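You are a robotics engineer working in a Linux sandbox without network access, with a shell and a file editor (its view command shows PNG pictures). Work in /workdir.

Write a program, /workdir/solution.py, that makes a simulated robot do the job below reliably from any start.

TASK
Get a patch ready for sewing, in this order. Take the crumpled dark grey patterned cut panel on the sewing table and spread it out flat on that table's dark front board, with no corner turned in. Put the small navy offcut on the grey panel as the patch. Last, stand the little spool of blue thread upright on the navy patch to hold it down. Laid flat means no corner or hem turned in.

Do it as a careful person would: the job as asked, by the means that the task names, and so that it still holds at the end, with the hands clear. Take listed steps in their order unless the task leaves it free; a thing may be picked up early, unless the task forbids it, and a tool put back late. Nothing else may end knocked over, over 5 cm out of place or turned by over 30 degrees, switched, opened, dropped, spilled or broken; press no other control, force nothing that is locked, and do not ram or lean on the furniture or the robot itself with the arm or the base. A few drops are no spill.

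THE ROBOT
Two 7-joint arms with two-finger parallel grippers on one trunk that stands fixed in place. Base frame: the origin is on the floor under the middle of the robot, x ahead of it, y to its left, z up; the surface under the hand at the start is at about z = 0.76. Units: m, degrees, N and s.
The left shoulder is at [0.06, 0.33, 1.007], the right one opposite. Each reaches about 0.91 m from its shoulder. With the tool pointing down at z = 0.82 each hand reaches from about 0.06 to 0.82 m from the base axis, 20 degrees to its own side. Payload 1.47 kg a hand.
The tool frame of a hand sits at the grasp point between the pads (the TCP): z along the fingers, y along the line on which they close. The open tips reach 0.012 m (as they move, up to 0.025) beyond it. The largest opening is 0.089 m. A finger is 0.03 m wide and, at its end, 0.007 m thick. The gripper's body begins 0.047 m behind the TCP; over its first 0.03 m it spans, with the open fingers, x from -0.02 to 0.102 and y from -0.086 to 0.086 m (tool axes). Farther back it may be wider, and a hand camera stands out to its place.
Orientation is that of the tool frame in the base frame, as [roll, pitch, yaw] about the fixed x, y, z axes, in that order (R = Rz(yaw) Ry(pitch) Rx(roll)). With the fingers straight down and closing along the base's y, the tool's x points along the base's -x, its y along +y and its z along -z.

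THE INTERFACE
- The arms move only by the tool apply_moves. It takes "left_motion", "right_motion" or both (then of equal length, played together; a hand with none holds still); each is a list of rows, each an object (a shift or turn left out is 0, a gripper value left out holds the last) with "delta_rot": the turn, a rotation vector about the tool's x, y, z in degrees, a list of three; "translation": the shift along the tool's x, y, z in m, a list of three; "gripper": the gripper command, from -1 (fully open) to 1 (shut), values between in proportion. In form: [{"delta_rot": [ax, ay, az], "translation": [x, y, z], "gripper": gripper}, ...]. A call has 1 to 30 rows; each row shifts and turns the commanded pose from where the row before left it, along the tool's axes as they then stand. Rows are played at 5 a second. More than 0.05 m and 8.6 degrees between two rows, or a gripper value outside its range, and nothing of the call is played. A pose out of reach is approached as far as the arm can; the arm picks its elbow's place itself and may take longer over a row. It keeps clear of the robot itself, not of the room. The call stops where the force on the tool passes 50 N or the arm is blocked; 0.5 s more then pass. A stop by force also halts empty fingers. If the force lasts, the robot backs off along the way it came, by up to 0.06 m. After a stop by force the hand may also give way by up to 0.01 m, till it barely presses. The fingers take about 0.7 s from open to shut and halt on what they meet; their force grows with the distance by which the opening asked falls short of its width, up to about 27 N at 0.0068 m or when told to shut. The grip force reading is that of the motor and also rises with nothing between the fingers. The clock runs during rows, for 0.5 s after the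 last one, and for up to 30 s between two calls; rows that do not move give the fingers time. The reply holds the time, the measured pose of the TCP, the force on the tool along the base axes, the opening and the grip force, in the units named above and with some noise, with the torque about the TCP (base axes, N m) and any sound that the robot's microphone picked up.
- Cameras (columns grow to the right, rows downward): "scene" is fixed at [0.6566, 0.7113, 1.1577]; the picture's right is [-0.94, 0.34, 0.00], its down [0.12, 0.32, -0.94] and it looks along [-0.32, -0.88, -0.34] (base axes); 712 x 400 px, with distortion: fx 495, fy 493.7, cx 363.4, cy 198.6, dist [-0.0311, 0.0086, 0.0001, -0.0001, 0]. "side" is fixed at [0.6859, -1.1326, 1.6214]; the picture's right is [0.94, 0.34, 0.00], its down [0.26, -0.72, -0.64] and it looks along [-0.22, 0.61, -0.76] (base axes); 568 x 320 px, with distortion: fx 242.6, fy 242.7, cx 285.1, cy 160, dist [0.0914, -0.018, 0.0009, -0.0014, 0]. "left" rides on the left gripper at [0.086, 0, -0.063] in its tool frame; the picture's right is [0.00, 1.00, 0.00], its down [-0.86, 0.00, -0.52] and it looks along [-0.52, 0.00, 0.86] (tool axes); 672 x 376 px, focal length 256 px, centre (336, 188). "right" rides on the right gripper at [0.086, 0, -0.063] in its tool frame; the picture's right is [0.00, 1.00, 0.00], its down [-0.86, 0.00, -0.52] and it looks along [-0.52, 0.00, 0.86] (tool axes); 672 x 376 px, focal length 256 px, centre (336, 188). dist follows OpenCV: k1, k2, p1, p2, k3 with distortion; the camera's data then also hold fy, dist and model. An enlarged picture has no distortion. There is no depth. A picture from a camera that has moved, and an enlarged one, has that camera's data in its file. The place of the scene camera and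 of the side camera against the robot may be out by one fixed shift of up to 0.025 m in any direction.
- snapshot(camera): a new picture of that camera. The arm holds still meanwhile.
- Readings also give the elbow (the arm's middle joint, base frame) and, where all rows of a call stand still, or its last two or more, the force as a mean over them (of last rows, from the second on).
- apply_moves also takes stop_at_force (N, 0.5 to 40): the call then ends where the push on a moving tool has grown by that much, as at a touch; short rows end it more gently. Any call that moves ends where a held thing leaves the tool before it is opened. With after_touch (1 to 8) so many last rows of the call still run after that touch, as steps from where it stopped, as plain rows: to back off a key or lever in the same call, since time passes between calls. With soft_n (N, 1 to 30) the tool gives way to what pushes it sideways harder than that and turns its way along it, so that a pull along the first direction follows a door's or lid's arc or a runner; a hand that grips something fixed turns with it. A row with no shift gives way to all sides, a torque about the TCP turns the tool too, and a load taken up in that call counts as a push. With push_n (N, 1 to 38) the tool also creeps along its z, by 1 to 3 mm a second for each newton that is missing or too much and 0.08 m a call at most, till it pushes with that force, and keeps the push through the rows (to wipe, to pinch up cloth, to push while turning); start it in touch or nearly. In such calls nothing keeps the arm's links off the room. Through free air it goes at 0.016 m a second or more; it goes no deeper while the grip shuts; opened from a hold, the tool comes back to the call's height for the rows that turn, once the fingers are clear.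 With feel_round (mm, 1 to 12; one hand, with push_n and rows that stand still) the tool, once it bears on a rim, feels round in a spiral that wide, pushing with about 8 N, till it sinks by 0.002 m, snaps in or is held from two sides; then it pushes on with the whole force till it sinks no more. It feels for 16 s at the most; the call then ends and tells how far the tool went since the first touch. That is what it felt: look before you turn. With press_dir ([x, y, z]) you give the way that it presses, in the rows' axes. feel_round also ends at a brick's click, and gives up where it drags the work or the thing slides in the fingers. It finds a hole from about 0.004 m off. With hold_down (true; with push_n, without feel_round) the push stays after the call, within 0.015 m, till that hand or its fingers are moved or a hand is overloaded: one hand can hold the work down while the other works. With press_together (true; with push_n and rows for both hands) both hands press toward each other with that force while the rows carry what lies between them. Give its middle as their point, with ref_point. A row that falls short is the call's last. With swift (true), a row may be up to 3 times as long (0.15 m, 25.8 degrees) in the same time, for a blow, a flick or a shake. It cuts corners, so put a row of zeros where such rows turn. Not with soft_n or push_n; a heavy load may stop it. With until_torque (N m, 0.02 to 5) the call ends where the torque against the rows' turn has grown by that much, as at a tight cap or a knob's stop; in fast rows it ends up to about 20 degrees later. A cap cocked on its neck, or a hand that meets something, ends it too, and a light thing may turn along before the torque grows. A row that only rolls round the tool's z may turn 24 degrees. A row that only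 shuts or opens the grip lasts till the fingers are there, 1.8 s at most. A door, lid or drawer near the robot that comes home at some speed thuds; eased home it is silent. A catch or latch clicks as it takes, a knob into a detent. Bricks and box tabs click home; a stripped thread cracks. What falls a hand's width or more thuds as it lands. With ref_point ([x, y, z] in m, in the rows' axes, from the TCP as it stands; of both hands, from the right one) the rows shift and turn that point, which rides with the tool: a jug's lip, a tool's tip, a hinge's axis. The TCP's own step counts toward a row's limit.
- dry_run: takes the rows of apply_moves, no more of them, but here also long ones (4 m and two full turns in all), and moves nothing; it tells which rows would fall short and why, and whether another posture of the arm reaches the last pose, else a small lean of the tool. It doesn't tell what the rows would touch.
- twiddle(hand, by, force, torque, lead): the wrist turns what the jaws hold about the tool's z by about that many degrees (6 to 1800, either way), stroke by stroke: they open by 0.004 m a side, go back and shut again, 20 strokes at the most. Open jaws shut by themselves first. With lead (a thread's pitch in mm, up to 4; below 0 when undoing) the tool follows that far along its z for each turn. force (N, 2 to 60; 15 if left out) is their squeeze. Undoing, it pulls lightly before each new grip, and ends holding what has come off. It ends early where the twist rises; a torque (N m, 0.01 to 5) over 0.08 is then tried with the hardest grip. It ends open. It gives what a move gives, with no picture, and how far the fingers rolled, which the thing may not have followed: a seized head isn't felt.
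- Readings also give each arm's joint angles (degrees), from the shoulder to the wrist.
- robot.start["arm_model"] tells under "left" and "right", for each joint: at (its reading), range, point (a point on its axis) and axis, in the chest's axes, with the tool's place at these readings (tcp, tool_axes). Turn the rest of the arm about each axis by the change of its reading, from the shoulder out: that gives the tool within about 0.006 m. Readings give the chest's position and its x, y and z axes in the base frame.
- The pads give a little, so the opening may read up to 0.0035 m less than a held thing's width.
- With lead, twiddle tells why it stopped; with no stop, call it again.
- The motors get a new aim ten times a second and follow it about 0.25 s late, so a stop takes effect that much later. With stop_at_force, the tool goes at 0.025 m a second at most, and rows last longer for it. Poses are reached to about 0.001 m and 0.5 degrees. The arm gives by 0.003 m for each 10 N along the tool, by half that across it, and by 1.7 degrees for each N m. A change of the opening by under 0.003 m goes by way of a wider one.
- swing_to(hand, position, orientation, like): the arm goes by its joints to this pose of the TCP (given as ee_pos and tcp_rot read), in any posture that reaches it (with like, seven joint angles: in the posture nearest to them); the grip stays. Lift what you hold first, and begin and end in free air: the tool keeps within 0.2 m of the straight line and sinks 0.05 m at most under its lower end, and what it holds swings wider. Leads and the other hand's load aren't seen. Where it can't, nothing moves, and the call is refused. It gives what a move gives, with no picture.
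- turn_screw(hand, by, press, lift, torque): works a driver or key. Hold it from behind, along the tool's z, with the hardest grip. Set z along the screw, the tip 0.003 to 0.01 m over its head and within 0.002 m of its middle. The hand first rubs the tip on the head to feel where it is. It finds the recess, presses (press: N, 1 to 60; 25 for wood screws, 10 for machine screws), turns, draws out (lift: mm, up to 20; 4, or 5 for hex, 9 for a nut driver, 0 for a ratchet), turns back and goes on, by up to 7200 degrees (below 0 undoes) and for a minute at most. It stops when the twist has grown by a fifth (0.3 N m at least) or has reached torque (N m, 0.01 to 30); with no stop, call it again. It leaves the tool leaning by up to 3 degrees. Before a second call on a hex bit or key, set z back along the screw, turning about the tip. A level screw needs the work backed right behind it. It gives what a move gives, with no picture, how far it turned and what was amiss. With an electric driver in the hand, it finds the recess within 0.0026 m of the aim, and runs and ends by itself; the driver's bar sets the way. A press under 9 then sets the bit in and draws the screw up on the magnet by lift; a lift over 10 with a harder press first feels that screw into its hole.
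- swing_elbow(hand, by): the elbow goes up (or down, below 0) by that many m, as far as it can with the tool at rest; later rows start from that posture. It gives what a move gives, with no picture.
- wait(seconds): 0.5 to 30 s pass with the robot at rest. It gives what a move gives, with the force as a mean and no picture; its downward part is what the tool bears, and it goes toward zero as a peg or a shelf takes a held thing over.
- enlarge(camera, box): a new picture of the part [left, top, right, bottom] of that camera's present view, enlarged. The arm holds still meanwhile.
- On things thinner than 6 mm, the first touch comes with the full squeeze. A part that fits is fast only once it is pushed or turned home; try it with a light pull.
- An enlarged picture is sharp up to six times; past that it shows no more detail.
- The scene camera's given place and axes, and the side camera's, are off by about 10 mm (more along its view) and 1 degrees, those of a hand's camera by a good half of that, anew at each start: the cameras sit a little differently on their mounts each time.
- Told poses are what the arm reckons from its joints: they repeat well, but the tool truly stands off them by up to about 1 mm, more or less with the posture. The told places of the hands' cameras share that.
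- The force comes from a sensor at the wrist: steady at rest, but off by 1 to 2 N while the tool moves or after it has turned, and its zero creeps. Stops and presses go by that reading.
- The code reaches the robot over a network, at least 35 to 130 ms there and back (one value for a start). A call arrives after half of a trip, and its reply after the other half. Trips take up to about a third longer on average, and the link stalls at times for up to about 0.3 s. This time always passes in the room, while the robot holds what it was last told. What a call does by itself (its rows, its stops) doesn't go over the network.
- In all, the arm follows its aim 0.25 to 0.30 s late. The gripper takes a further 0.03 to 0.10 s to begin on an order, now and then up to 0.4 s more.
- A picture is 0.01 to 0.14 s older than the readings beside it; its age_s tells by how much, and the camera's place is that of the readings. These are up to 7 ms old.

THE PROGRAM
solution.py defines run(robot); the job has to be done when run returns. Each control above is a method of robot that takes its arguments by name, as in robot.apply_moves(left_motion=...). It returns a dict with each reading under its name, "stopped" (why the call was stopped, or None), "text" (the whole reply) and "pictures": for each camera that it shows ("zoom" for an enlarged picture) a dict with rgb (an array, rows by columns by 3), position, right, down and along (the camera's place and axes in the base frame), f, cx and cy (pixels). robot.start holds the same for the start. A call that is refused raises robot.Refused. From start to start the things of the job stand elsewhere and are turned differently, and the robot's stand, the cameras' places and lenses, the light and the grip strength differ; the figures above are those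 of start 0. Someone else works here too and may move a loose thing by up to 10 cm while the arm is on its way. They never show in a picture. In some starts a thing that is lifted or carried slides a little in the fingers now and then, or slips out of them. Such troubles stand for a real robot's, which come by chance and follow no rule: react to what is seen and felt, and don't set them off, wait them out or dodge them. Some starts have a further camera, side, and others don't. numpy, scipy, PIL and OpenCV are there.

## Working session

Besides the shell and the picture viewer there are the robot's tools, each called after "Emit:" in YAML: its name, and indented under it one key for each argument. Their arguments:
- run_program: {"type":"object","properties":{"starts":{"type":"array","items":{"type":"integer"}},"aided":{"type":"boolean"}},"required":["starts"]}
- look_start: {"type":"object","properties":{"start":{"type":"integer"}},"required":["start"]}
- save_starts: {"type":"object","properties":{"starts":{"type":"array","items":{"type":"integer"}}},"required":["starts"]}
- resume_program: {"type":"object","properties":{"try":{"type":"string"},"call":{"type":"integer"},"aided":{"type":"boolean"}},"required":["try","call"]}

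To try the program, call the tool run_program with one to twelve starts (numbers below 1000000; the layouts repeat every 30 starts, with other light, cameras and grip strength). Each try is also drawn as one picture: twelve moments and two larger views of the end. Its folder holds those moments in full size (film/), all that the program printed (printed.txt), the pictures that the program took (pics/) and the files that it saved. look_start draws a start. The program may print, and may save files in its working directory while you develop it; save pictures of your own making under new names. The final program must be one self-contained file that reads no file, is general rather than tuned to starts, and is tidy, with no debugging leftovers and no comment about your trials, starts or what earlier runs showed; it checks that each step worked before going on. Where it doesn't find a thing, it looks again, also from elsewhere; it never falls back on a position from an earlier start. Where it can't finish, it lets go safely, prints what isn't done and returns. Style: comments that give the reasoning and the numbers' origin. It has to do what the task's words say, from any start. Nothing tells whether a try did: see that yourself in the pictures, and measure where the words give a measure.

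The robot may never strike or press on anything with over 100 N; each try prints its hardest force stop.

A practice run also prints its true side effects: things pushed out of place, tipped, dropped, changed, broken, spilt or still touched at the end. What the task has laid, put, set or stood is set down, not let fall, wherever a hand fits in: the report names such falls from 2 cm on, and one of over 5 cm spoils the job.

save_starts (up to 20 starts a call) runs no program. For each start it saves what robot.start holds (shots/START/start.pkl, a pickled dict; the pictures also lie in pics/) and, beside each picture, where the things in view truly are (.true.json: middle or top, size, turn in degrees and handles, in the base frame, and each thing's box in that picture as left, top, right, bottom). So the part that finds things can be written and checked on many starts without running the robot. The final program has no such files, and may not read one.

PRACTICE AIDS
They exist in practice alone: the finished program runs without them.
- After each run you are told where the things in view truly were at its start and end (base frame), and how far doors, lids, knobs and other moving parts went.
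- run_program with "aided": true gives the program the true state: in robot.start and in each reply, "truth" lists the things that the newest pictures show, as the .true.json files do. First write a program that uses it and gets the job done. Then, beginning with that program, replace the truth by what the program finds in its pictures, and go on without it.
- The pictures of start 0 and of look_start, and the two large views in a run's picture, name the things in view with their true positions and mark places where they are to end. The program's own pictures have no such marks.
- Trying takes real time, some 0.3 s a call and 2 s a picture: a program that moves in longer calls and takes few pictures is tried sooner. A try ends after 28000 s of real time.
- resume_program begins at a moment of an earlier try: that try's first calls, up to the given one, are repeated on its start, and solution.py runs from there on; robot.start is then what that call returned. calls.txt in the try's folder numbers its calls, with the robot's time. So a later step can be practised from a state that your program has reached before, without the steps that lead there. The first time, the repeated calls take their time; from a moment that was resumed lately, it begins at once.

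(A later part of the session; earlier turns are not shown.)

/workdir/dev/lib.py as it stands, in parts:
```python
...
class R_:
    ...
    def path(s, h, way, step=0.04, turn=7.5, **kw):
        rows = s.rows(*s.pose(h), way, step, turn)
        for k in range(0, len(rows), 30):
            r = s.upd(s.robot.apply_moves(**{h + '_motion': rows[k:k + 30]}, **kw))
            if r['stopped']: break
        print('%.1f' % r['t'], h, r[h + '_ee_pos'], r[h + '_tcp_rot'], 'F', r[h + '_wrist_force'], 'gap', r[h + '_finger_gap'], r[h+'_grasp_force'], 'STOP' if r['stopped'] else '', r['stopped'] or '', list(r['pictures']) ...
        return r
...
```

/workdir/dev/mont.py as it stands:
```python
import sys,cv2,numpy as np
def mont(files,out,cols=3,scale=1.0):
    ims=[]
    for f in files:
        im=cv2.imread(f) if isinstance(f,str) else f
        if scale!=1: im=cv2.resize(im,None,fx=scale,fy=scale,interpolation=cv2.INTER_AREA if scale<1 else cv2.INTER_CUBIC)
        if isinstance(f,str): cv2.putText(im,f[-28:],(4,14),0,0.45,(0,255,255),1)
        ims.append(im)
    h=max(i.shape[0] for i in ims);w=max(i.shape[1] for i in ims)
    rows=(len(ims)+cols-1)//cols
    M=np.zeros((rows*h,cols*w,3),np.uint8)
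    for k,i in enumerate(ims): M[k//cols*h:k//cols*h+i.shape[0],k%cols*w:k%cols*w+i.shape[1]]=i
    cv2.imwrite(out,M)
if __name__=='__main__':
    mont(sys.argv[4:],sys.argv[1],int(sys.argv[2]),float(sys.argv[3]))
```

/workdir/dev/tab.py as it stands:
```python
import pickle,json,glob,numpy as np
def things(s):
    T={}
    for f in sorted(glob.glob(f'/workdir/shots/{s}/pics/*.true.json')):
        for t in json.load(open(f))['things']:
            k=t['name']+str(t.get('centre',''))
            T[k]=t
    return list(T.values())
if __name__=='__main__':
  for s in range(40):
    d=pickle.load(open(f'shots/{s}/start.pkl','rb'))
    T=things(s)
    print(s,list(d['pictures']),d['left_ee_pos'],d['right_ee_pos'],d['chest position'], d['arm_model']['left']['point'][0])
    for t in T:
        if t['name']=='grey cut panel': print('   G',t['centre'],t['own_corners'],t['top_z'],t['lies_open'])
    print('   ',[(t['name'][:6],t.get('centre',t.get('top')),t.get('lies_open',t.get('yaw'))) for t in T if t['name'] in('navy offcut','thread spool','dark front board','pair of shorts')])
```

```bash
cd /workdir
cat > dev/cal.py <<'E'
import pickle,glob,time,sys,itertools,numpy as np,cv2
from scipy.spatial.transform import Rotation as Rot
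from scipy.optimize import least_squares
sys.path.insert(0,'/workdir/dev')
def axes(p): return np.column_stack([p['right'],p['down'],p['along']])
def fixed(p,e):
    A=axes(p); return p['position']+A@e[:3], A@Rot.from_rotvec(e[3:]).as_matrix()
def calib(pics):
    sift=cv2.SIFT_create(1500,contrastThreshold=0.02,enable_precise_upscale=True)
    F=[sift.detectAndCompute(cv2.cvtColor(p['rgb'],cv2.COLOR_RGB2GRAY),None) for p in pics]
    pairs=[]
    for i,j in itertools.combinations(range(len(pics)),2):
        m=[a for a,b in cv2.BFMatcher().knnMatch(F[i][1],F[j][1],k=2) if a.distance<0.72*b.distance]
        def rays(k,idx):
            uv=np.array([F[k][0][n].pt for n in idx]).reshape(-1,2)+OFF; p=pics[k]
            return np.column_stack([(uv-[p['cx'],p['cy']])/p['f'],np.ones(len(uv))])
        pairs.append([i,j,rays(i,[a.queryIdx for a in m]),rays(j,[a.trainIdx for a in m])])
    def res(e):
        C=[fixed(p,e) for p in pics]; out=[]
        for i,j,a,b in pairs:
            t=C[j][0]-C[i][0]
            E=C[j][1].T@np.cross(t,C[i][1].T).T
            la=a@E.T; lb=b@E
            out.append(pics[0]['f']*(la*b).sum(1)/np.sqrt((la[:,:2]**2).sum(1)+(lb[:,:2]**2).sum(1)))
        return out
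    sig=np.array([.005,.005,.007,.01,.01,.01]); e=np.zeros(6)
    for gate,sc in ((15,2),(2,.3)):
        for P,r in zip(pairs,res(e)):
            k=np.abs(r)<gate; P[2]=P[2][k]; P[3]=P[3][k]
        s=least_squares(lambda u:np.concatenate(res(u*sig)+[u*.1]),e/sig,loss='cauchy',f_scale=sc); e=s.x*sig
    r=np.concatenate(res(e))
    cov=np.linalg.inv(s.jac.T@s.jac)*0.3**2
    return e,[len(P[2]) for P in pairs],np.median(np.abs(r)),np.sqrt(np.diag(cov))*sig
OFF=0.5
if __name__=='__main__':
  np.set_printoptions(precision=2,suppress=True,linewidth=200)
  for d in sorted(glob.glob('runs/008*')):
    st=pickle.load(open(d+'/start.pkl','rb'))
    for h in('left','right'):
        pics=[st['pictures'][h]]+[pickle.load(open(f,'rb'))[0] for f in sorted(glob.glob(f'{d}/*_{h}.pkl'))]
        for n in (3,4):
            t=time.time(); e,c,m,sd=calib(pics[:n])
            print(d[-7:],h[0],n,e[:3]*1000,np.degrees(e[3:]),c,'%.2f'%m,sd[:3]*1000,'%.1fs'%(time.time()-t))
E
python3 dev/cal.py; python3 dev/mont.py /tmp/m.png 3 0.8 $(ls runs/008_start3/pics/*.png runs/008_start19/pics/*.png| grep -v /000_)
```

```text
start10 l 3 [-4.49  1.17  6.25] [ 0.15  0.17 -0.33] [37, 105, 31] 0.16 [1.32 0.99 1.8 ] 0.3s
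start10 l 4 [-5.81 -0.39  2.93] [-0.33  0.23 -0.52] [37, 105, 37, 31, 22, 29] 0.20 [0.72 0.8  0.93] 0.4s
start10 r 3 [-9.61 -7.83 -1.34] [ 0.36 -0.57 -0.07] [28, 48, 15] 0.17 [0.88 1.6  0.83] 0.2s
start10 r 4 [-8.46 -8.64 -1.13] [ 0.2  -0.6  -0.09] [27, 48, 17, 15, 15, 19] 0.19 [0.74 1.14 0.82] 0.4s
start14 l 3 [ 3.84 -2.87 17.72] [-0.24 -0.01 -0.05] [63, 198, 49] 0.12 [0.74 1.06 0.85] 0.2s
start14 l 4 [ 4.18 -3.37 17.61] [-0.34 -0.21 -0.04] [63, 198, 46, 49, 15, 18] 0.14 [0.58 0.65 0.62] 0.3s
start14 r 3 [-1.98 -0.22 -0.43] [ 0.13 -0.8   0.98] [13, 35, 6] 0.17 [0.53 1.41 1.12] 0.2s
start14 r 4 [ 1.79 -1.18 -4.26] [-0.54 -0.64  0.25] [13, 35, 12, 5, 14, 15] 0.19 [0.36 1.01 0.89] 0.2s
start17 l 3 [-1.28  2.44 -2.25] [ 0.08 -0.16  0.28] [34, 36, 23] 0.15 [1.33 1.68 2.06] 0.2s
start17 l 4 [-0.03 -4.96  3.79] [-0.39 -0.1   0.14] [32, 36, 42, 23, 19, 26] 0.23 [1.12 1.11 1.4 ] 0.3s
start17 r 3 [-6.96 -2.31  7.42] [ 0.05 -0.7   0.02] [11, 17, 17] 0.13 [1.14 2.38 1.31] 0.2s
start17 r 4 [-5.71 -2.82  6.95] [-0.21 -0.6   0.05] [11, 17, 8, 17, 10, 10] 0.16 [1.1  1.06 0.71] 0.3s
start19 l 3 [ 4.86  4.57 -0.65] [ 0.18 -0.2   1.11] [30, 70, 19] 0.20 [1.25 1.79 0.86] 0.2s
start19 l 4 [ 3.47  4.73 -1.13] [0.03 0.   0.83] [30, 70, 11, 19, 11, 18] 0.20 [0.89 0.69 0.69] 0.3s
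start19 r 3 [ 3.78 -5.5  -6.31] [ 0.29 -0.29  0.38] [12, 50, 14] 0.11 [0.66 1.46 0.65] 0.2s
start19 r 4 [ 4.48 -5.11 -6.56] [ 0.27 -0.34  0.41] [12, 50, 7, 14, 13, 15] 0.12 [0.52 0.95 0.58] 0.3s
start26 l 3 [ 3.86 -4.64  6.16] [-0.73  0.04 -0.41] [22, 32, 24] 0.31 [1.55 2.09 1.54] 0.3s
start26 l 4 [ 3.43 -0.94  5.56] [-0.16  0.05 -0.03] [22, 31, 11, 24, 13, 15] 0.30 [1.38 1.   1.3 ] 0.3s
start26 r 3 [-5.96 -3.   -0.63] [ 0.16 -0.23 -0.33] [16, 38, 14] 0.17 [1.77 3.03 1.07] 0.2s
start26 r 4 [-4.73 -1.06 -1.93] [ 0.19 -0.36 -0.11] [16, 36, 7, 15, 14, 16] 0.19 [0.37 0.85 0.71] 0.3s
_start3 l 3 [  2.28  -1.42 -10.87] [-0.86  0.03 -0.37] [45, 70, 24] 0.19 [1.04 1.73 0.85] 0.3s
_start3 l 4 [  2.21  -0.79 -11.7 ] [-0.68 -0.19 -0.  ] [45, 70, 21, 23, 27, 18] 0.18 [0.6  0.62 0.59] 0.4s
_start3 r 3 [ 1.73  2.03 -2.01] [ 0.2  -0.36  0.04] [13, 161, 15] 0.19 [1.39 1.87 0.88] 0.3s
_start3 r 4 [ 2.76  2.94 -1.98] [ 0.25 -0.53  0.02] [13, 161, 19, 15, 16, 27] 0.19 [0.36 0.66 0.39] 0.3s
```

View /tmp/m.png

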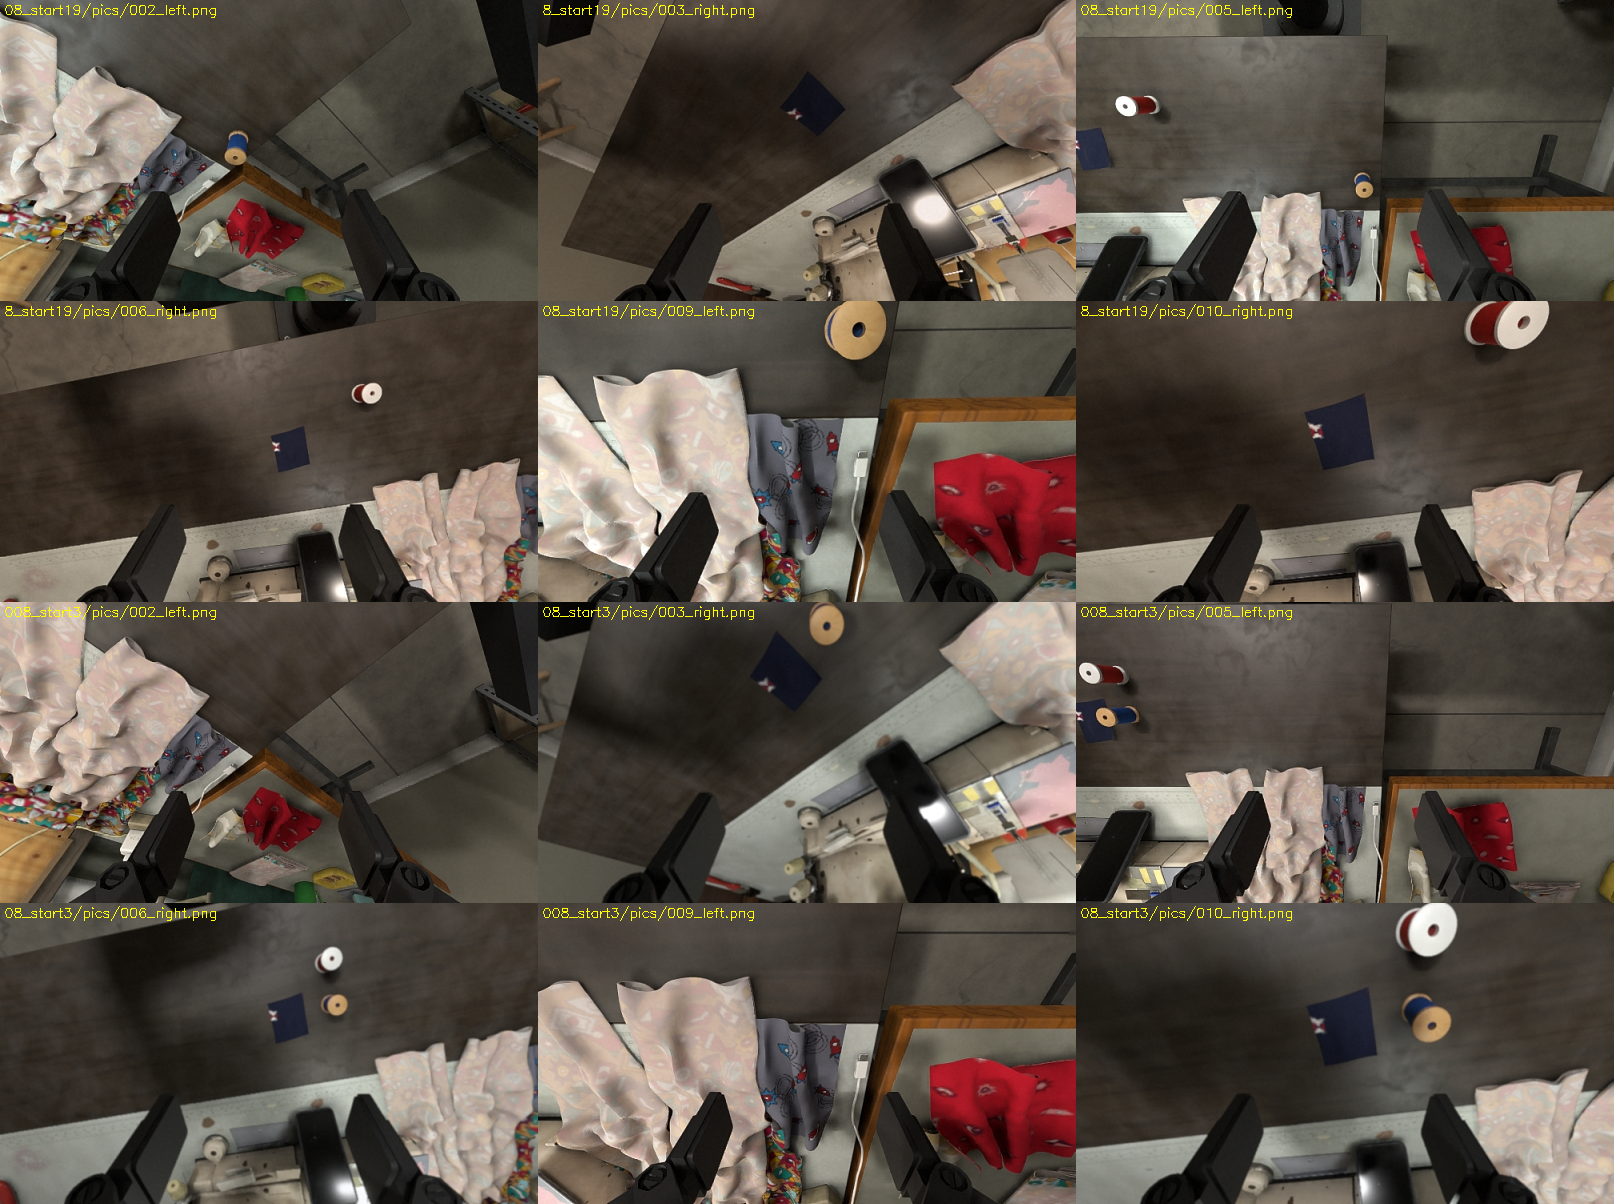

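```bash
cd /workdir; cat > dev/vis.py <<'E'
import cv2
import numpy as np
from scipy import ndimage
from scipy.optimize import least_squares
from scipy.spatial.transform import Rotation

TABLE = 0.76


class View:
    """A hand camera's picture, its pose corrected by the mount error (shift, turn)."""

    def __init__(self, picture, error=np.zeros(6)):
        axes = np.column_stack([picture[k] for k in ("right", "down", "along")])
        self.rgb, self.f = picture["rgb"], picture["f"]
        self.eye = np.asarray(picture["position"]) + axes @ error[:3]
        self.axes = axes @ Rotation.from_rotvec(error[3:]).as_matrix()
        self.centre = np.array([picture["cx"], picture["cy"]]) - 0.5  # as an array index

    def pixel(self, points):
        d = (points - self.eye) @ self.axes
        return self.centre + self.f * d[..., :2] / np.maximum(d[..., 2:], 1e-3)

    def ray(self, pixels):
        d = (pixels - self.centre) / self.f @ self.axes[:, :2].T + self.axes[:, 2]
        return d / np.linalg.norm(d, axis=-1, keepdims=True)


class Plan:
    """A view redrawn on a level plane, as seen from straight above: rows are x, columns y."""

    def __init__(self, view, low, high, z=TABLE, cell=0.001):
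        self.view, self.low, self.z, self.cell = view, np.asarray(low, float), z, cell
        shape = np.rint((np.asarray(high) - self.low) / cell).astype(int)
        self.xy = self.low + cell * np.moveaxis(np.indices(shape), 0, -1)
        uv = view.pixel(np.dstack([self.xy, np.full(shape, z)])).astype(np.float32)
        self.rgb = cv2.remap(view.rgb.astype(np.float32), uv, None, cv2.INTER_LINEAR, borderMode=cv2.BORDER_REPLICATE)
        self.seen = ((uv >= 0) & (uv <= np.array(view.rgb.shape[1::-1]) - 1)).all(-1)

    def point(self, cells):
        return self.low + self.cell * np.asarray(cells, float)


def track(views, low, high):
    """Pixels (view, feature, 2) of features followed from the first view into the others; NaN where lost."""
    half, search = 9, 30
    plans = [Plan(v, low, high, TABLE + 0.01, 0.00125) for v in views]
    greys = [cv2.GaussianBlur(np.sqrt(p.rgb.mean(-1)), (0, 0), 1.0) for p in plans]
    inside = [ndimage.minimum_filter(p.seen, 2 * half + 1, mode="constant") for p in plans]
    m = half + search
    allowed = np.pad(inside[0][m:-m, m:-m], m).astype(np.uint8)
    corners = cv2.goodFeaturesToTrack(greys[0], 500, 0.004, 7, mask=allowed, blockSize=7)
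    corners = corners[:, 0, ::-1].astype(int)
    cells = np.full((len(views), len(corners), 2), np.nan)
    cells[0] = corners
    for n, (r, c) in enumerate(corners):
        patch = greys[0][r - half:r + half + 1, c - half:c + half + 1]
        for k in range(1, len(views)):
            score = cv2.matchTemplate(greys[k][r - m:r + m + 1, c - m:c + m + 1], patch, cv2.TM_CCOEFF_NORMED)
            _, best, _, (j, i) = cv2.minMaxLoc(score[1:-1, 1:-1])
            at = np.array([r + i + 1 - search, c + j + 1 - search])
            if best > 0.88 and inside[k][tuple(at)]:
                s = score[i:i + 3, j:j + 3].astype(float)
                slope = np.array([s[2, 1] - s[0, 1], s[1, 2] - s[1, 0]]) / 2
                mixed = (s[2, 2] + s[0, 0] - s[0, 2] - s[2, 0]) / 4
                bend = np.array([[s[2, 1] + s[0, 1] - 2 * best, mixed], [mixed, s[1, 2] + s[1, 0] - 2 * best]])
                if np.linalg.eigvalsh(bend).max() < -0.01:
                    cells[k, n] = at - np.linalg.solve(bend, slope)
    return np.array([v.pixel(np.insert(p.point(c), 2, p.z, axis=1)) for v, p, c in zip(views, plans, cells)])


def mount_error(pictures):
    spread = np.array([0.005, 0.005, 0.008, 0.01, 0.01, 0.01])
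    y = pictures[0]["position"][1]

    def misses(error, pixels):
        views = [View(p, error) for p in pictures]
        found = ~np.isnan(pixels[..., :1])
        rays = np.array([v.ray(np.nan_to_num(p)) for v, p in zip(views, pixels)])
        across = (np.eye(3) - rays[..., None] * rays[..., None, :]) * found[..., None]
        eyes = np.array([v.eye for v in views])
        points = np.linalg.solve(across.sum(0), np.einsum("vnij,vj->ni", across, eyes)[..., None])[..., 0]
        return np.nan_to_num(np.array([v.pixel(points) for v in views]) - pixels)

    error = np.zeros(6)
    for gate, soft in ((15.0, 1.0), (1.5, 0.25)):
        pixels = track([View(p, error) for p in pictures], (0.2, y - 0.45), (0.95, y + 0.45))
        pixels = pixels[:, (~np.isnan(pixels[..., 0])).sum(0) >= 2]
        pixels = pixels[:, np.abs(misses(error, pixels)).max((0, 2)) < gate]
        fit = least_squares(lambda u: np.append(misses(u * spread, pixels), 0.1 * u), error / spread, loss="cauchy", f_scale=soft)
        error = fit.x * spread
    cov = np.linalg.inv(fit.jac.T @ fit.jac) * 0.25 ** 2
    return error, (~np.isnan(pixels[..., 0])).sum(1), np.sqrt(np.diag(cov)) * spread
E
cat > dev/cal2.py <<'E'
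import sys,glob,pickle,time; sys.path.insert(0,'/workdir/dev')
from vis import *
from tab import things
np.set_printoptions(precision=1,suppress=True,linewidth=200)
def hole(v,c):
    p=Plan(v,np.array(c[:2])-.02,np.array(c[:2])+.02,0.803,0.00025)
    if not p.seen[50:110,50:110].all(): return None
    g=np.log(p.rgb[...,0]+10); s=cv2.GaussianBlur(g,(0,0),20)-cv2.GaussianBlur(g,(0,0),8)
    s[np.linalg.norm(p.xy-c[:2],axis=-1)>0.009]=-9
    return (p.xy[np.unravel_index(s.argmax(),s.shape)]-c[:2])*1000
for d in sorted(glob.glob('runs/008*')):
    st=pickle.load(open(d+'/start.pkl','rb')); sp=[t['centre'] for t in things(int(d.split('start')[1])) if t['name']=='thread spool']
    for h in('left','right'):
        pics=[st['pictures'][h]]+[pickle.load(open(f,'rb'))[0] for f in sorted(glob.glob(f'{d}/*_{h}.pkl'))]
        for n in (3,4):
            t=time.time(); e,c,sd=mount_error(pics[:n])
            E=[hole(View(p,e),s) for p in pics[2:] for s in sp]; E=[x for x in E if x is not None]
            print(d[-7:],h[0],n,e[:3]*1000,np.degrees(e[3:]),c,sd[:3]*1000,'%.1fs'%(time.time()-t),*E[:3])
E
python3 dev/cal2.py
```

```text
start10 l 3 [-4.3 -0.4  5. ] [-0.2  0.1 -0.4] [144  93  99] [0.5 0.6 0.4] 0.9s [-0.5 -0.3]
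start10 l 4 [-4.2 -2.5  5.4] [-0.4  0.2 -0.5] [171  85 111  72] [0.3 0.4 0.4] 0.9s [-1.   0.5]
start10 r 3 [-8.3 -7.  -1.8] [ 0.4 -0.5 -0.2] [110  53  85] [0.3 0.6 0.4] 0.4s [0.  0.5] [-0.3  0.2]
start10 r 4 [-8.  -6.8 -1.8] [ 0.4 -0.6 -0.2] [106  53  81  25] [0.3 0.5 0.4] 0.6s [0.2 0.2] [0.  0.2]
start14 l 3 [ 3.  -3.2 17.2] [-0.3  0.1  0. ] [175 112 129] [0.4 0.7 0.5] 0.5s [-0.7  0.3] [-1.  0.]
start14 l 4 [ 3.  -2.4 16.7] [-0.3 -0.2  0. ] [176 105 123  41] [0.3 0.4 0.4] 0.7s [-0.5 -0.8] [-1.3 -3.3]
start14 r 3 [ 1.3  2.9 -4.6] [ 0.1 -0.6  0.2] [81 39 66] [0.5 0.8 0.7] 0.5s [-0.8 -2.5] [-0.5 -2.3]
start14 r 4 [ 2.   1.8 -4.7] [-0.1 -0.6  0.2] [86 38 67 24] [0.3 0.6 0.5] 0.6s [-0.8 -2.3] [-1.  -1.8]
start17 l 3 [ 1.4 -1.2  2.8] [-0.1  0.  -0. ] [109  79  61] [0.8 1.2 1.5] 0.5s
start17 l 4 [-0.8 -5.   3.2] [-0.4 -0.1  0.1] [126  75  56  62] [0.6 0.7 0.8] 0.7s
start17 r 3 [-6.8 -1.9  8.1] [ 0.1 -0.6 -0.2] [115  65  77] [0.5 0.9 0.6] 0.5s [-3. -1.] [-2.8 -1. ] [-2.8 -0.3]
start17 r 4 [-6.8 -3.8  7.2] [-0.2 -0.6 -0.1] [120  70  75  32] [0.3 0.4 0.3] 0.7s [-2.5 -1.3] [-2.8 -1. ] [-3.5 -0.5]
start19 l 3 [ 4.9  3.3 -0.6] [-0.  -0.2  1. ] [216 137 148] [0.4 0.4 0.3] 0.5s [ 1.2 -1.5] [-0.8 -2.8] [-0.3 -0.5]
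start19 l 4 [ 4.   3.7 -0.5] [-0.  -0.   0.9] [208 126 137  69] [0.3 0.3 0.3] 0.7s [ 1.7 -1.5] [ 0.5 -2.8] [ 0.2 -1.3]
start19 r 3 [ 3.6 -4.2 -5.9] [ 0.4 -0.2  0.2] [140  61 114] [0.4 0.5 0.4] 0.4s [-1.3  0. ] [-1.5 -0.5]
start19 r 4 [ 4.8 -3.8 -6.5] [ 0.3 -0.3  0.2] [153  59 119  45] [0.3 0.3 0.3] 0.6s [-0.8  0.8] [-1.   0.8]
start26 l 3 [ 2.5 -0.1  5.5] [ 0.   0.3 -0.1] [120  79  79] [0.5 0.8 0.6] 0.5s
start26 l 4 [ 2.4 -1.2  5.1] [-0.1  0.1  0. ] [131  84  75  46] [0.4 0.4 0.5] 0.6s
start26 r 3 [-4.   0.3 -0.9] [ 0.2 -0.2 -0.2] [111  58  90] [0.4 0.6 0.5] 0.5s [0.  0.7] [0.2 0.7] [-0.5  0.2]
start26 r 4 [-4.   0.5 -1.2] [ 0.2 -0.3 -0.2] [117  61  92  41] [0.3 0.3 0.3] 0.6s [0.  0.2] [0.  0.5] [-0.8  0. ]
_start3 l 3 [  1.6   0.  -11.7] [-0.7 -0.  -0. ] [202 143 126] [0.4 0.5 0.3] 0.5s [0.7 1.3] [1.2 1.3]
_start3 l 4 [  1.7  -0.4 -12.2] [-0.7 -0.2  0.1] [208 129 126  58] [0.3 0.3 0.3] 0.6s [-1. -1.] [-1.  -0.8]
_start3 r 3 [ 1.1  4.1 -2.2] [ 0.5 -0.4 -0. ] [177  44 165] [0.4 0.5 0.3] 0.5s [-0.8 -0.5] [-1.  -0.5] [ 0.  -0.8]
_start3 r 4 [ 2.3  3.2 -2.2] [ 0.3 -0.4 -0. ] [172  36 160  46] [0.2 0.3 0.2] 0.7s [-0.3  0.3] [-0.3  0.3] [0.  0.3]
```

```bash
cd /workdir
cat > dev/col.py <<'E'
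import sys,glob,pickle,time; sys.path.insert(0,'/workdir/dev')
from vis import *
from tab import things
from mont import mont
ims=[]
for s in range(0,40):
    st=pickle.load(open(f'shots/{s}/start.pkl','rb'))
    o=np.array([t['centre'] for t in things(s) if t['name']=='grey cut panel'][0][:2])-[.582,.131]
    p=Plan(View(st['pictures']['left']),o+[.38,-.02],o+[.70,.3],cell=0.002)
    L=np.log(cv2.GaussianBlur(p.rgb,(0,0),1)+8)
    b=L[...,2]-(L[...,0]+L[...,1])/2
    b2=L[...,2]-L[...,1]
    ref=np.median(b[20:50,20:100]); ref2=np.median(b2[20:50,20:100])
    f=lambda a:cv2.applyColorMap(np.clip(128+a*500,0,255).astype(np.uint8),cv2.COLORMAP_TURBO)
    ims.append(np.hstack([p.rgb[...,::-1].astype(np.uint8),f(b-ref)]))
mont(ims[:30],'/tmp/m.png',5)
E
python3 dev/col.py
```

```text
(no output)
```

View /tmp/m.png

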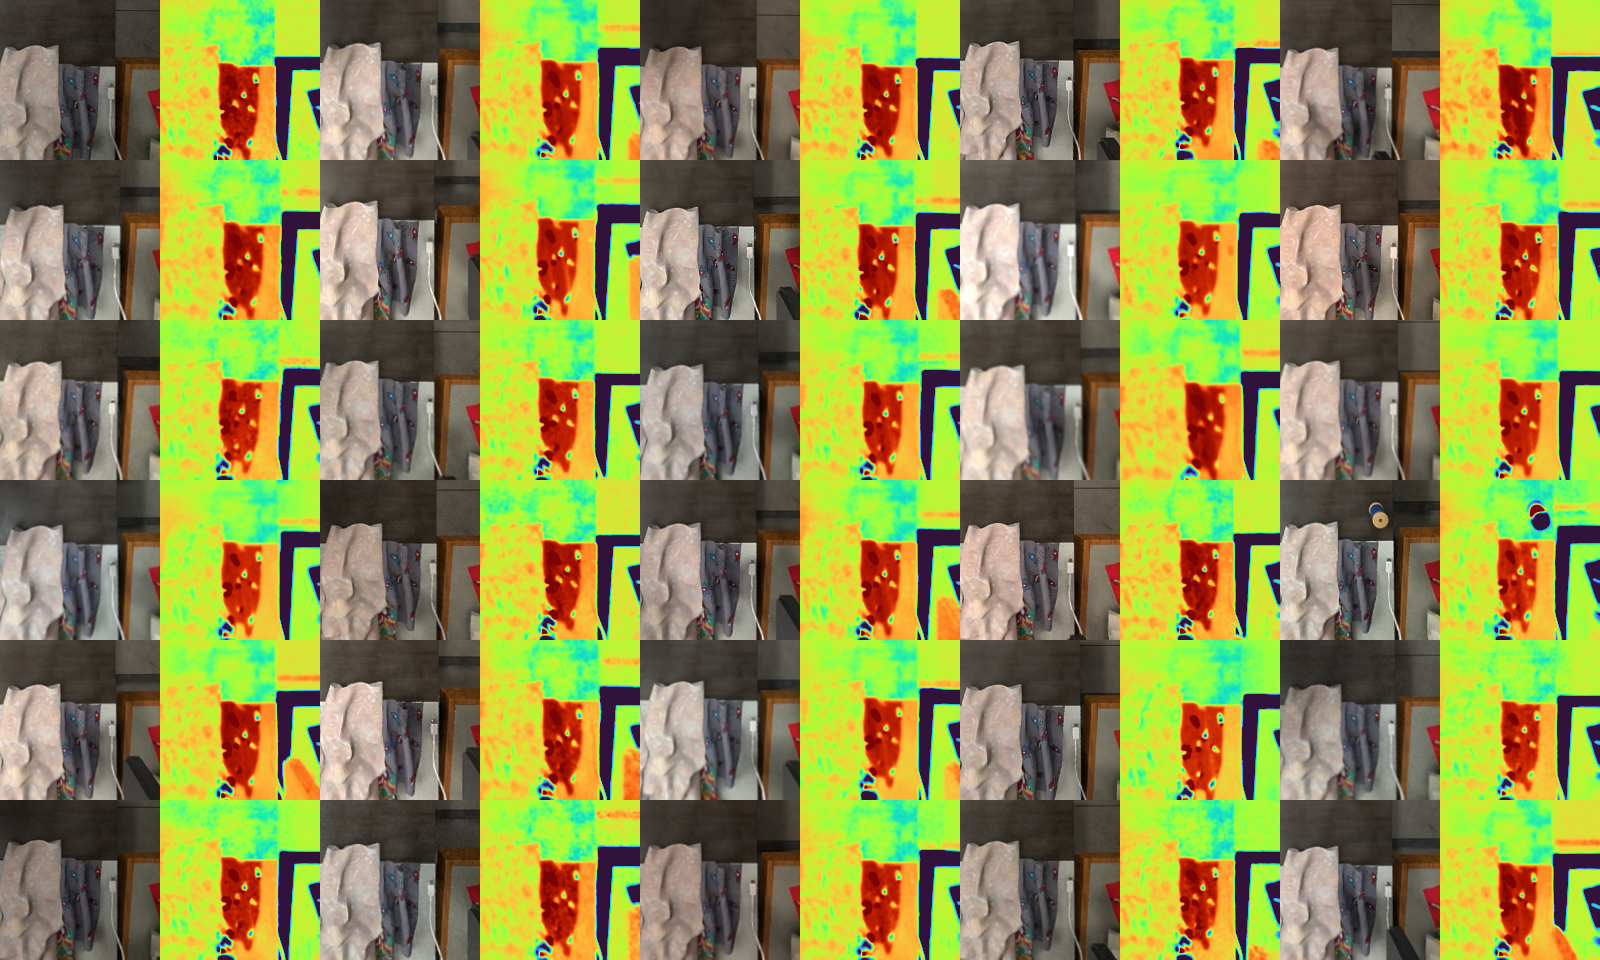

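```bash
cd /workdir; cat > dev/col2.py <<'E'
import sys,glob,pickle,time; sys.path.insert(0,'/workdir/dev')
from vis import *
from tab import things
from collections import defaultdict
np.set_printoptions(precision=2,suppress=True,linewidth=200)
S=defaultdict(list)
def feat(rgb):
    L=np.log(cv2.GaussianBlur(rgb,(0,0),1.2)+8)
    return np.dstack([L[...,2]-(L[...,0]+L[...,1])/2,L[...,0]-L[...,1],L.mean(-1)])
def do(pic,s,e=np.zeros(6),tag=''):
    T=things(s)
    o=np.array([t['centre'] for t in T if t['name']=='grey cut panel'][0][:2])-[.582,.131]
    v=View(pic,e)
    def reg(lo,hi,z=TABLE):
        p=Plan(v,o+lo,o+hi,z); return feat(p.rgb)[p.seen]
    B=reg([.25,-.6],[.45,.2]); 
    if len(B)<2000: return
    ref=np.median(B,0); S['ref'].append([ref,ref,ref])
    def add(n,F):
        if len(F)>30: S[n].append(np.percentile(F-ref,[1 if n=='board' else 15,50,99.5 if n=='board' else 85],axis=0))
    add('board',reg([.4,-.2],[.45,.12]))
    add('navy',reg([.365,-.295],[.395,-.28]))
    add('light',reg([.52,-.24],[.535,-.17]))
    add('shorts',reg([.49,.02],[.55,.08]))
    if pic['position'][1]>-.1:
        add('panel',reg([.52,.115],[.56,.165]))
        add('floor',reg([.25,.25],[.45,.35]))
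    if tag:
        for t in T:
            if t['name']=='thread spool':
                c=np.array(t['centre'][:2])-o
                F=reg(c+[.005,-.004],c+[.011,.004],.803)
                if len(F)>30: add('tan' if np.median(F-ref,0)[0]<-.15 else 'white',F)
        F=feat(pic['rgb'].astype(np.float32))-ref
        print(tag,ref,end=' | ')
    return ref
for s in range(40):
    st=pickle.load(open(f'shots/{s}/start.pkl','rb'))
    for h in('left','right'): do(st['pictures'][h],s)
for d in sorted(glob.glob('runs/008*')):
    st=pickle.load(open(d+'/start.pkl','rb'));s=int(d.split('start')[1])
    for h in('left','right'):
        pics=[st['pictures'][h]]+[pickle.load(open(f,'rb'))[0] for f in sorted(glob.glob(f'{d}/*_{h}.pkl'))]
        e=mount_error(pics)[0]
        for p in pics: do(p,s,e,h[0])
        print()
        for t in things(s):
            if t['name']=='thread spool':
              for p in pics:
                v=View(p,e); c=np.array(t['centre']); d_=v.eye[:2]-c[:2]
                if np.linalg.norm(d_)/(v.eye[2]-.78)<.45: continue
                P=c+np.append(d_/np.linalg.norm(d_)*.012,-.004); uv=v.pixel(P).round().astype(int)
                if 3<uv[0]<668 and 3<uv[1]<240:
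                    pl=Plan(v,[.35,-.6],[.45,.15]); ref=np.median(feat(pl.rgb)[pl.seen],0)
                    F=feat(p['rgb'].astype(np.float32))[uv[1],uv[0]]-ref
                    S['blue' if F[0]>0.1 else 'red'].append([F,F,F])
for n,a in S.items():
    a=np.array(a); print('%7s'%n,len(a),'min',a[:,0].min(0),'medmin',a[:,1].min(0),'med',np.median(a[:,1],0),'medmax',a[:,1].max(0),'max',a[:,2].max(0))
E
python3 dev/col2.py
```

```text
l [-0.15  0.09  4.38] | l [-0.17  0.1   4.29] | l [-0.15  0.08  4.35] | l [-0.13  0.07  4.38] | 
r [-0.11  0.04  4.1 ] | r [-0.12  0.04  3.92] | r [-0.11  0.04  4.12] | r [-0.12  0.04  4.05] | 
l [-0.15  0.1   4.4 ] | l [-0.19  0.12  4.12] | l [-0.14  0.1   4.34] | l [-0.12  0.08  4.35] | 
r [-0.18  0.1   4.1 ] | r [-0.19  0.1   3.75] | r [-0.15  0.08  4.22] | r [-0.18  0.09  4.08] | 
l [-0.14  0.09  4.25] | l [-0.16  0.1   4.28] | l [-0.14  0.09  4.56] | l [-0.11  0.07  4.39] | 
r [-0.22  0.14  4.08] | r [-0.21  0.13  4.06] | r [-0.22  0.14  3.97] | r [-0.22  0.13  4.05] | 
l [-0.15  0.06  4.37] | l [-0.17  0.07  4.22] | l [-0.13  0.06  4.45] | l [-0.11  0.04  4.52] | 
r [-0.27  0.17  4.06] | r [-0.28  0.17  3.84] | r [-0.25  0.16  4.08] | r [-0.26  0.16  4.  ] | 
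l [-0.13  0.07  4.24] | l [-0.14  0.07  4.35] | l [-0.12  0.06  4.43] | l [-0.08  0.04  4.36] | 
r [-0.17  0.09  4.11] | r [-0.16  0.08  4.1 ] | r [-0.16  0.09  4.14] | r [-0.17  0.09  4.06] | 
l [-0.16  0.1   4.23] | l [-0.18  0.11  4.18] | l [-0.14  0.09  4.34] | l [-0.13  0.08  4.31] | 
r [-0.16  0.09  4.05] | r [-0.18  0.09  3.82] | r [-0.15  0.08  4.14] | r [-0.17  0.09  4.02] | 
    ref 128 min [-0.28  0.03  3.74] medmin [-0.28  0.03  3.74] med [-0.16  0.09  4.18] medmax [-0.08  0.17  4.56] max [-0.08  0.17  4.56]
  board 128 min [-0.36 -0.59 -0.92] medmin [-0.07 -0.07 -0.33] med [-0.   -0.    0.02] medmax [0.13 0.03 0.55] max [1.01 0.16 1.05]
   navy 114 min [-0.33 -0.22 -0.86] medmin [ 0.22 -0.18 -0.8 ] med [ 0.53 -0.16 -0.36] medmax [0.58 0.   0.02] max [0.61 0.14 0.84]
  light 116 min [ 0.06 -0.14 -0.64] medmin [ 0.06 -0.13 -0.49] med [ 0.11 -0.1   1.03] medmax [ 0.17 -0.09  1.42] max [ 0.18 -0.06  1.51]
 shorts 117 min [-0.04 -0.03  0.56] medmin [-0.02 -0.01  0.75] med [0.03 0.02 0.99] medmax [0.09 0.04 1.24] max [0.11 0.07 1.26]
  panel 64 min [ 0.15 -0.15 -0.63] medmin [ 0.17 -0.09  0.04] med [ 0.21 -0.07  0.2 ] medmax [ 0.24 -0.05  0.41] max [ 0.31 -0.03  0.61]
  floor 64 min [-0.05 -0.06 -0.56] medmin [-0.04 -0.05 -0.35] med [ 0.01 -0.03  0.13] medmax [ 0.04 -0.01  0.4 ] max [ 0.06 -0.    0.47]
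    tan 23 min [-0.42  0.02  0.45] medmin [-0.42  0.06  0.47] med [-0.33  0.14  0.81] medmax [-0.16  0.17  1.09] max [-0.07  0.18  1.12]
    red 13 min [-0.72  0.88 -0.98] medmin [-0.72  0.88 -0.98] med [-0.66  1.17 -0.8 ] medmax [-0.48  1.28 -0.47] max [-0.48  1.28 -0.47]
  white 28 min [-0.24 -0.11  0.7 ] medmin [-0.13 -0.1   0.8 ] med [ 0.13 -0.09  1.31] medmax [0.17 0.06 1.46] max [0.17 0.12 1.47]
   blue 13 min [ 0.72 -0.73 -0.78] medmin [ 0.72 -0.73 -0.78] med [ 0.96 -0.6  -0.27] medmax [ 1.08 -0.35 -0.01] max [ 1.08 -0.35 -0.01]
```

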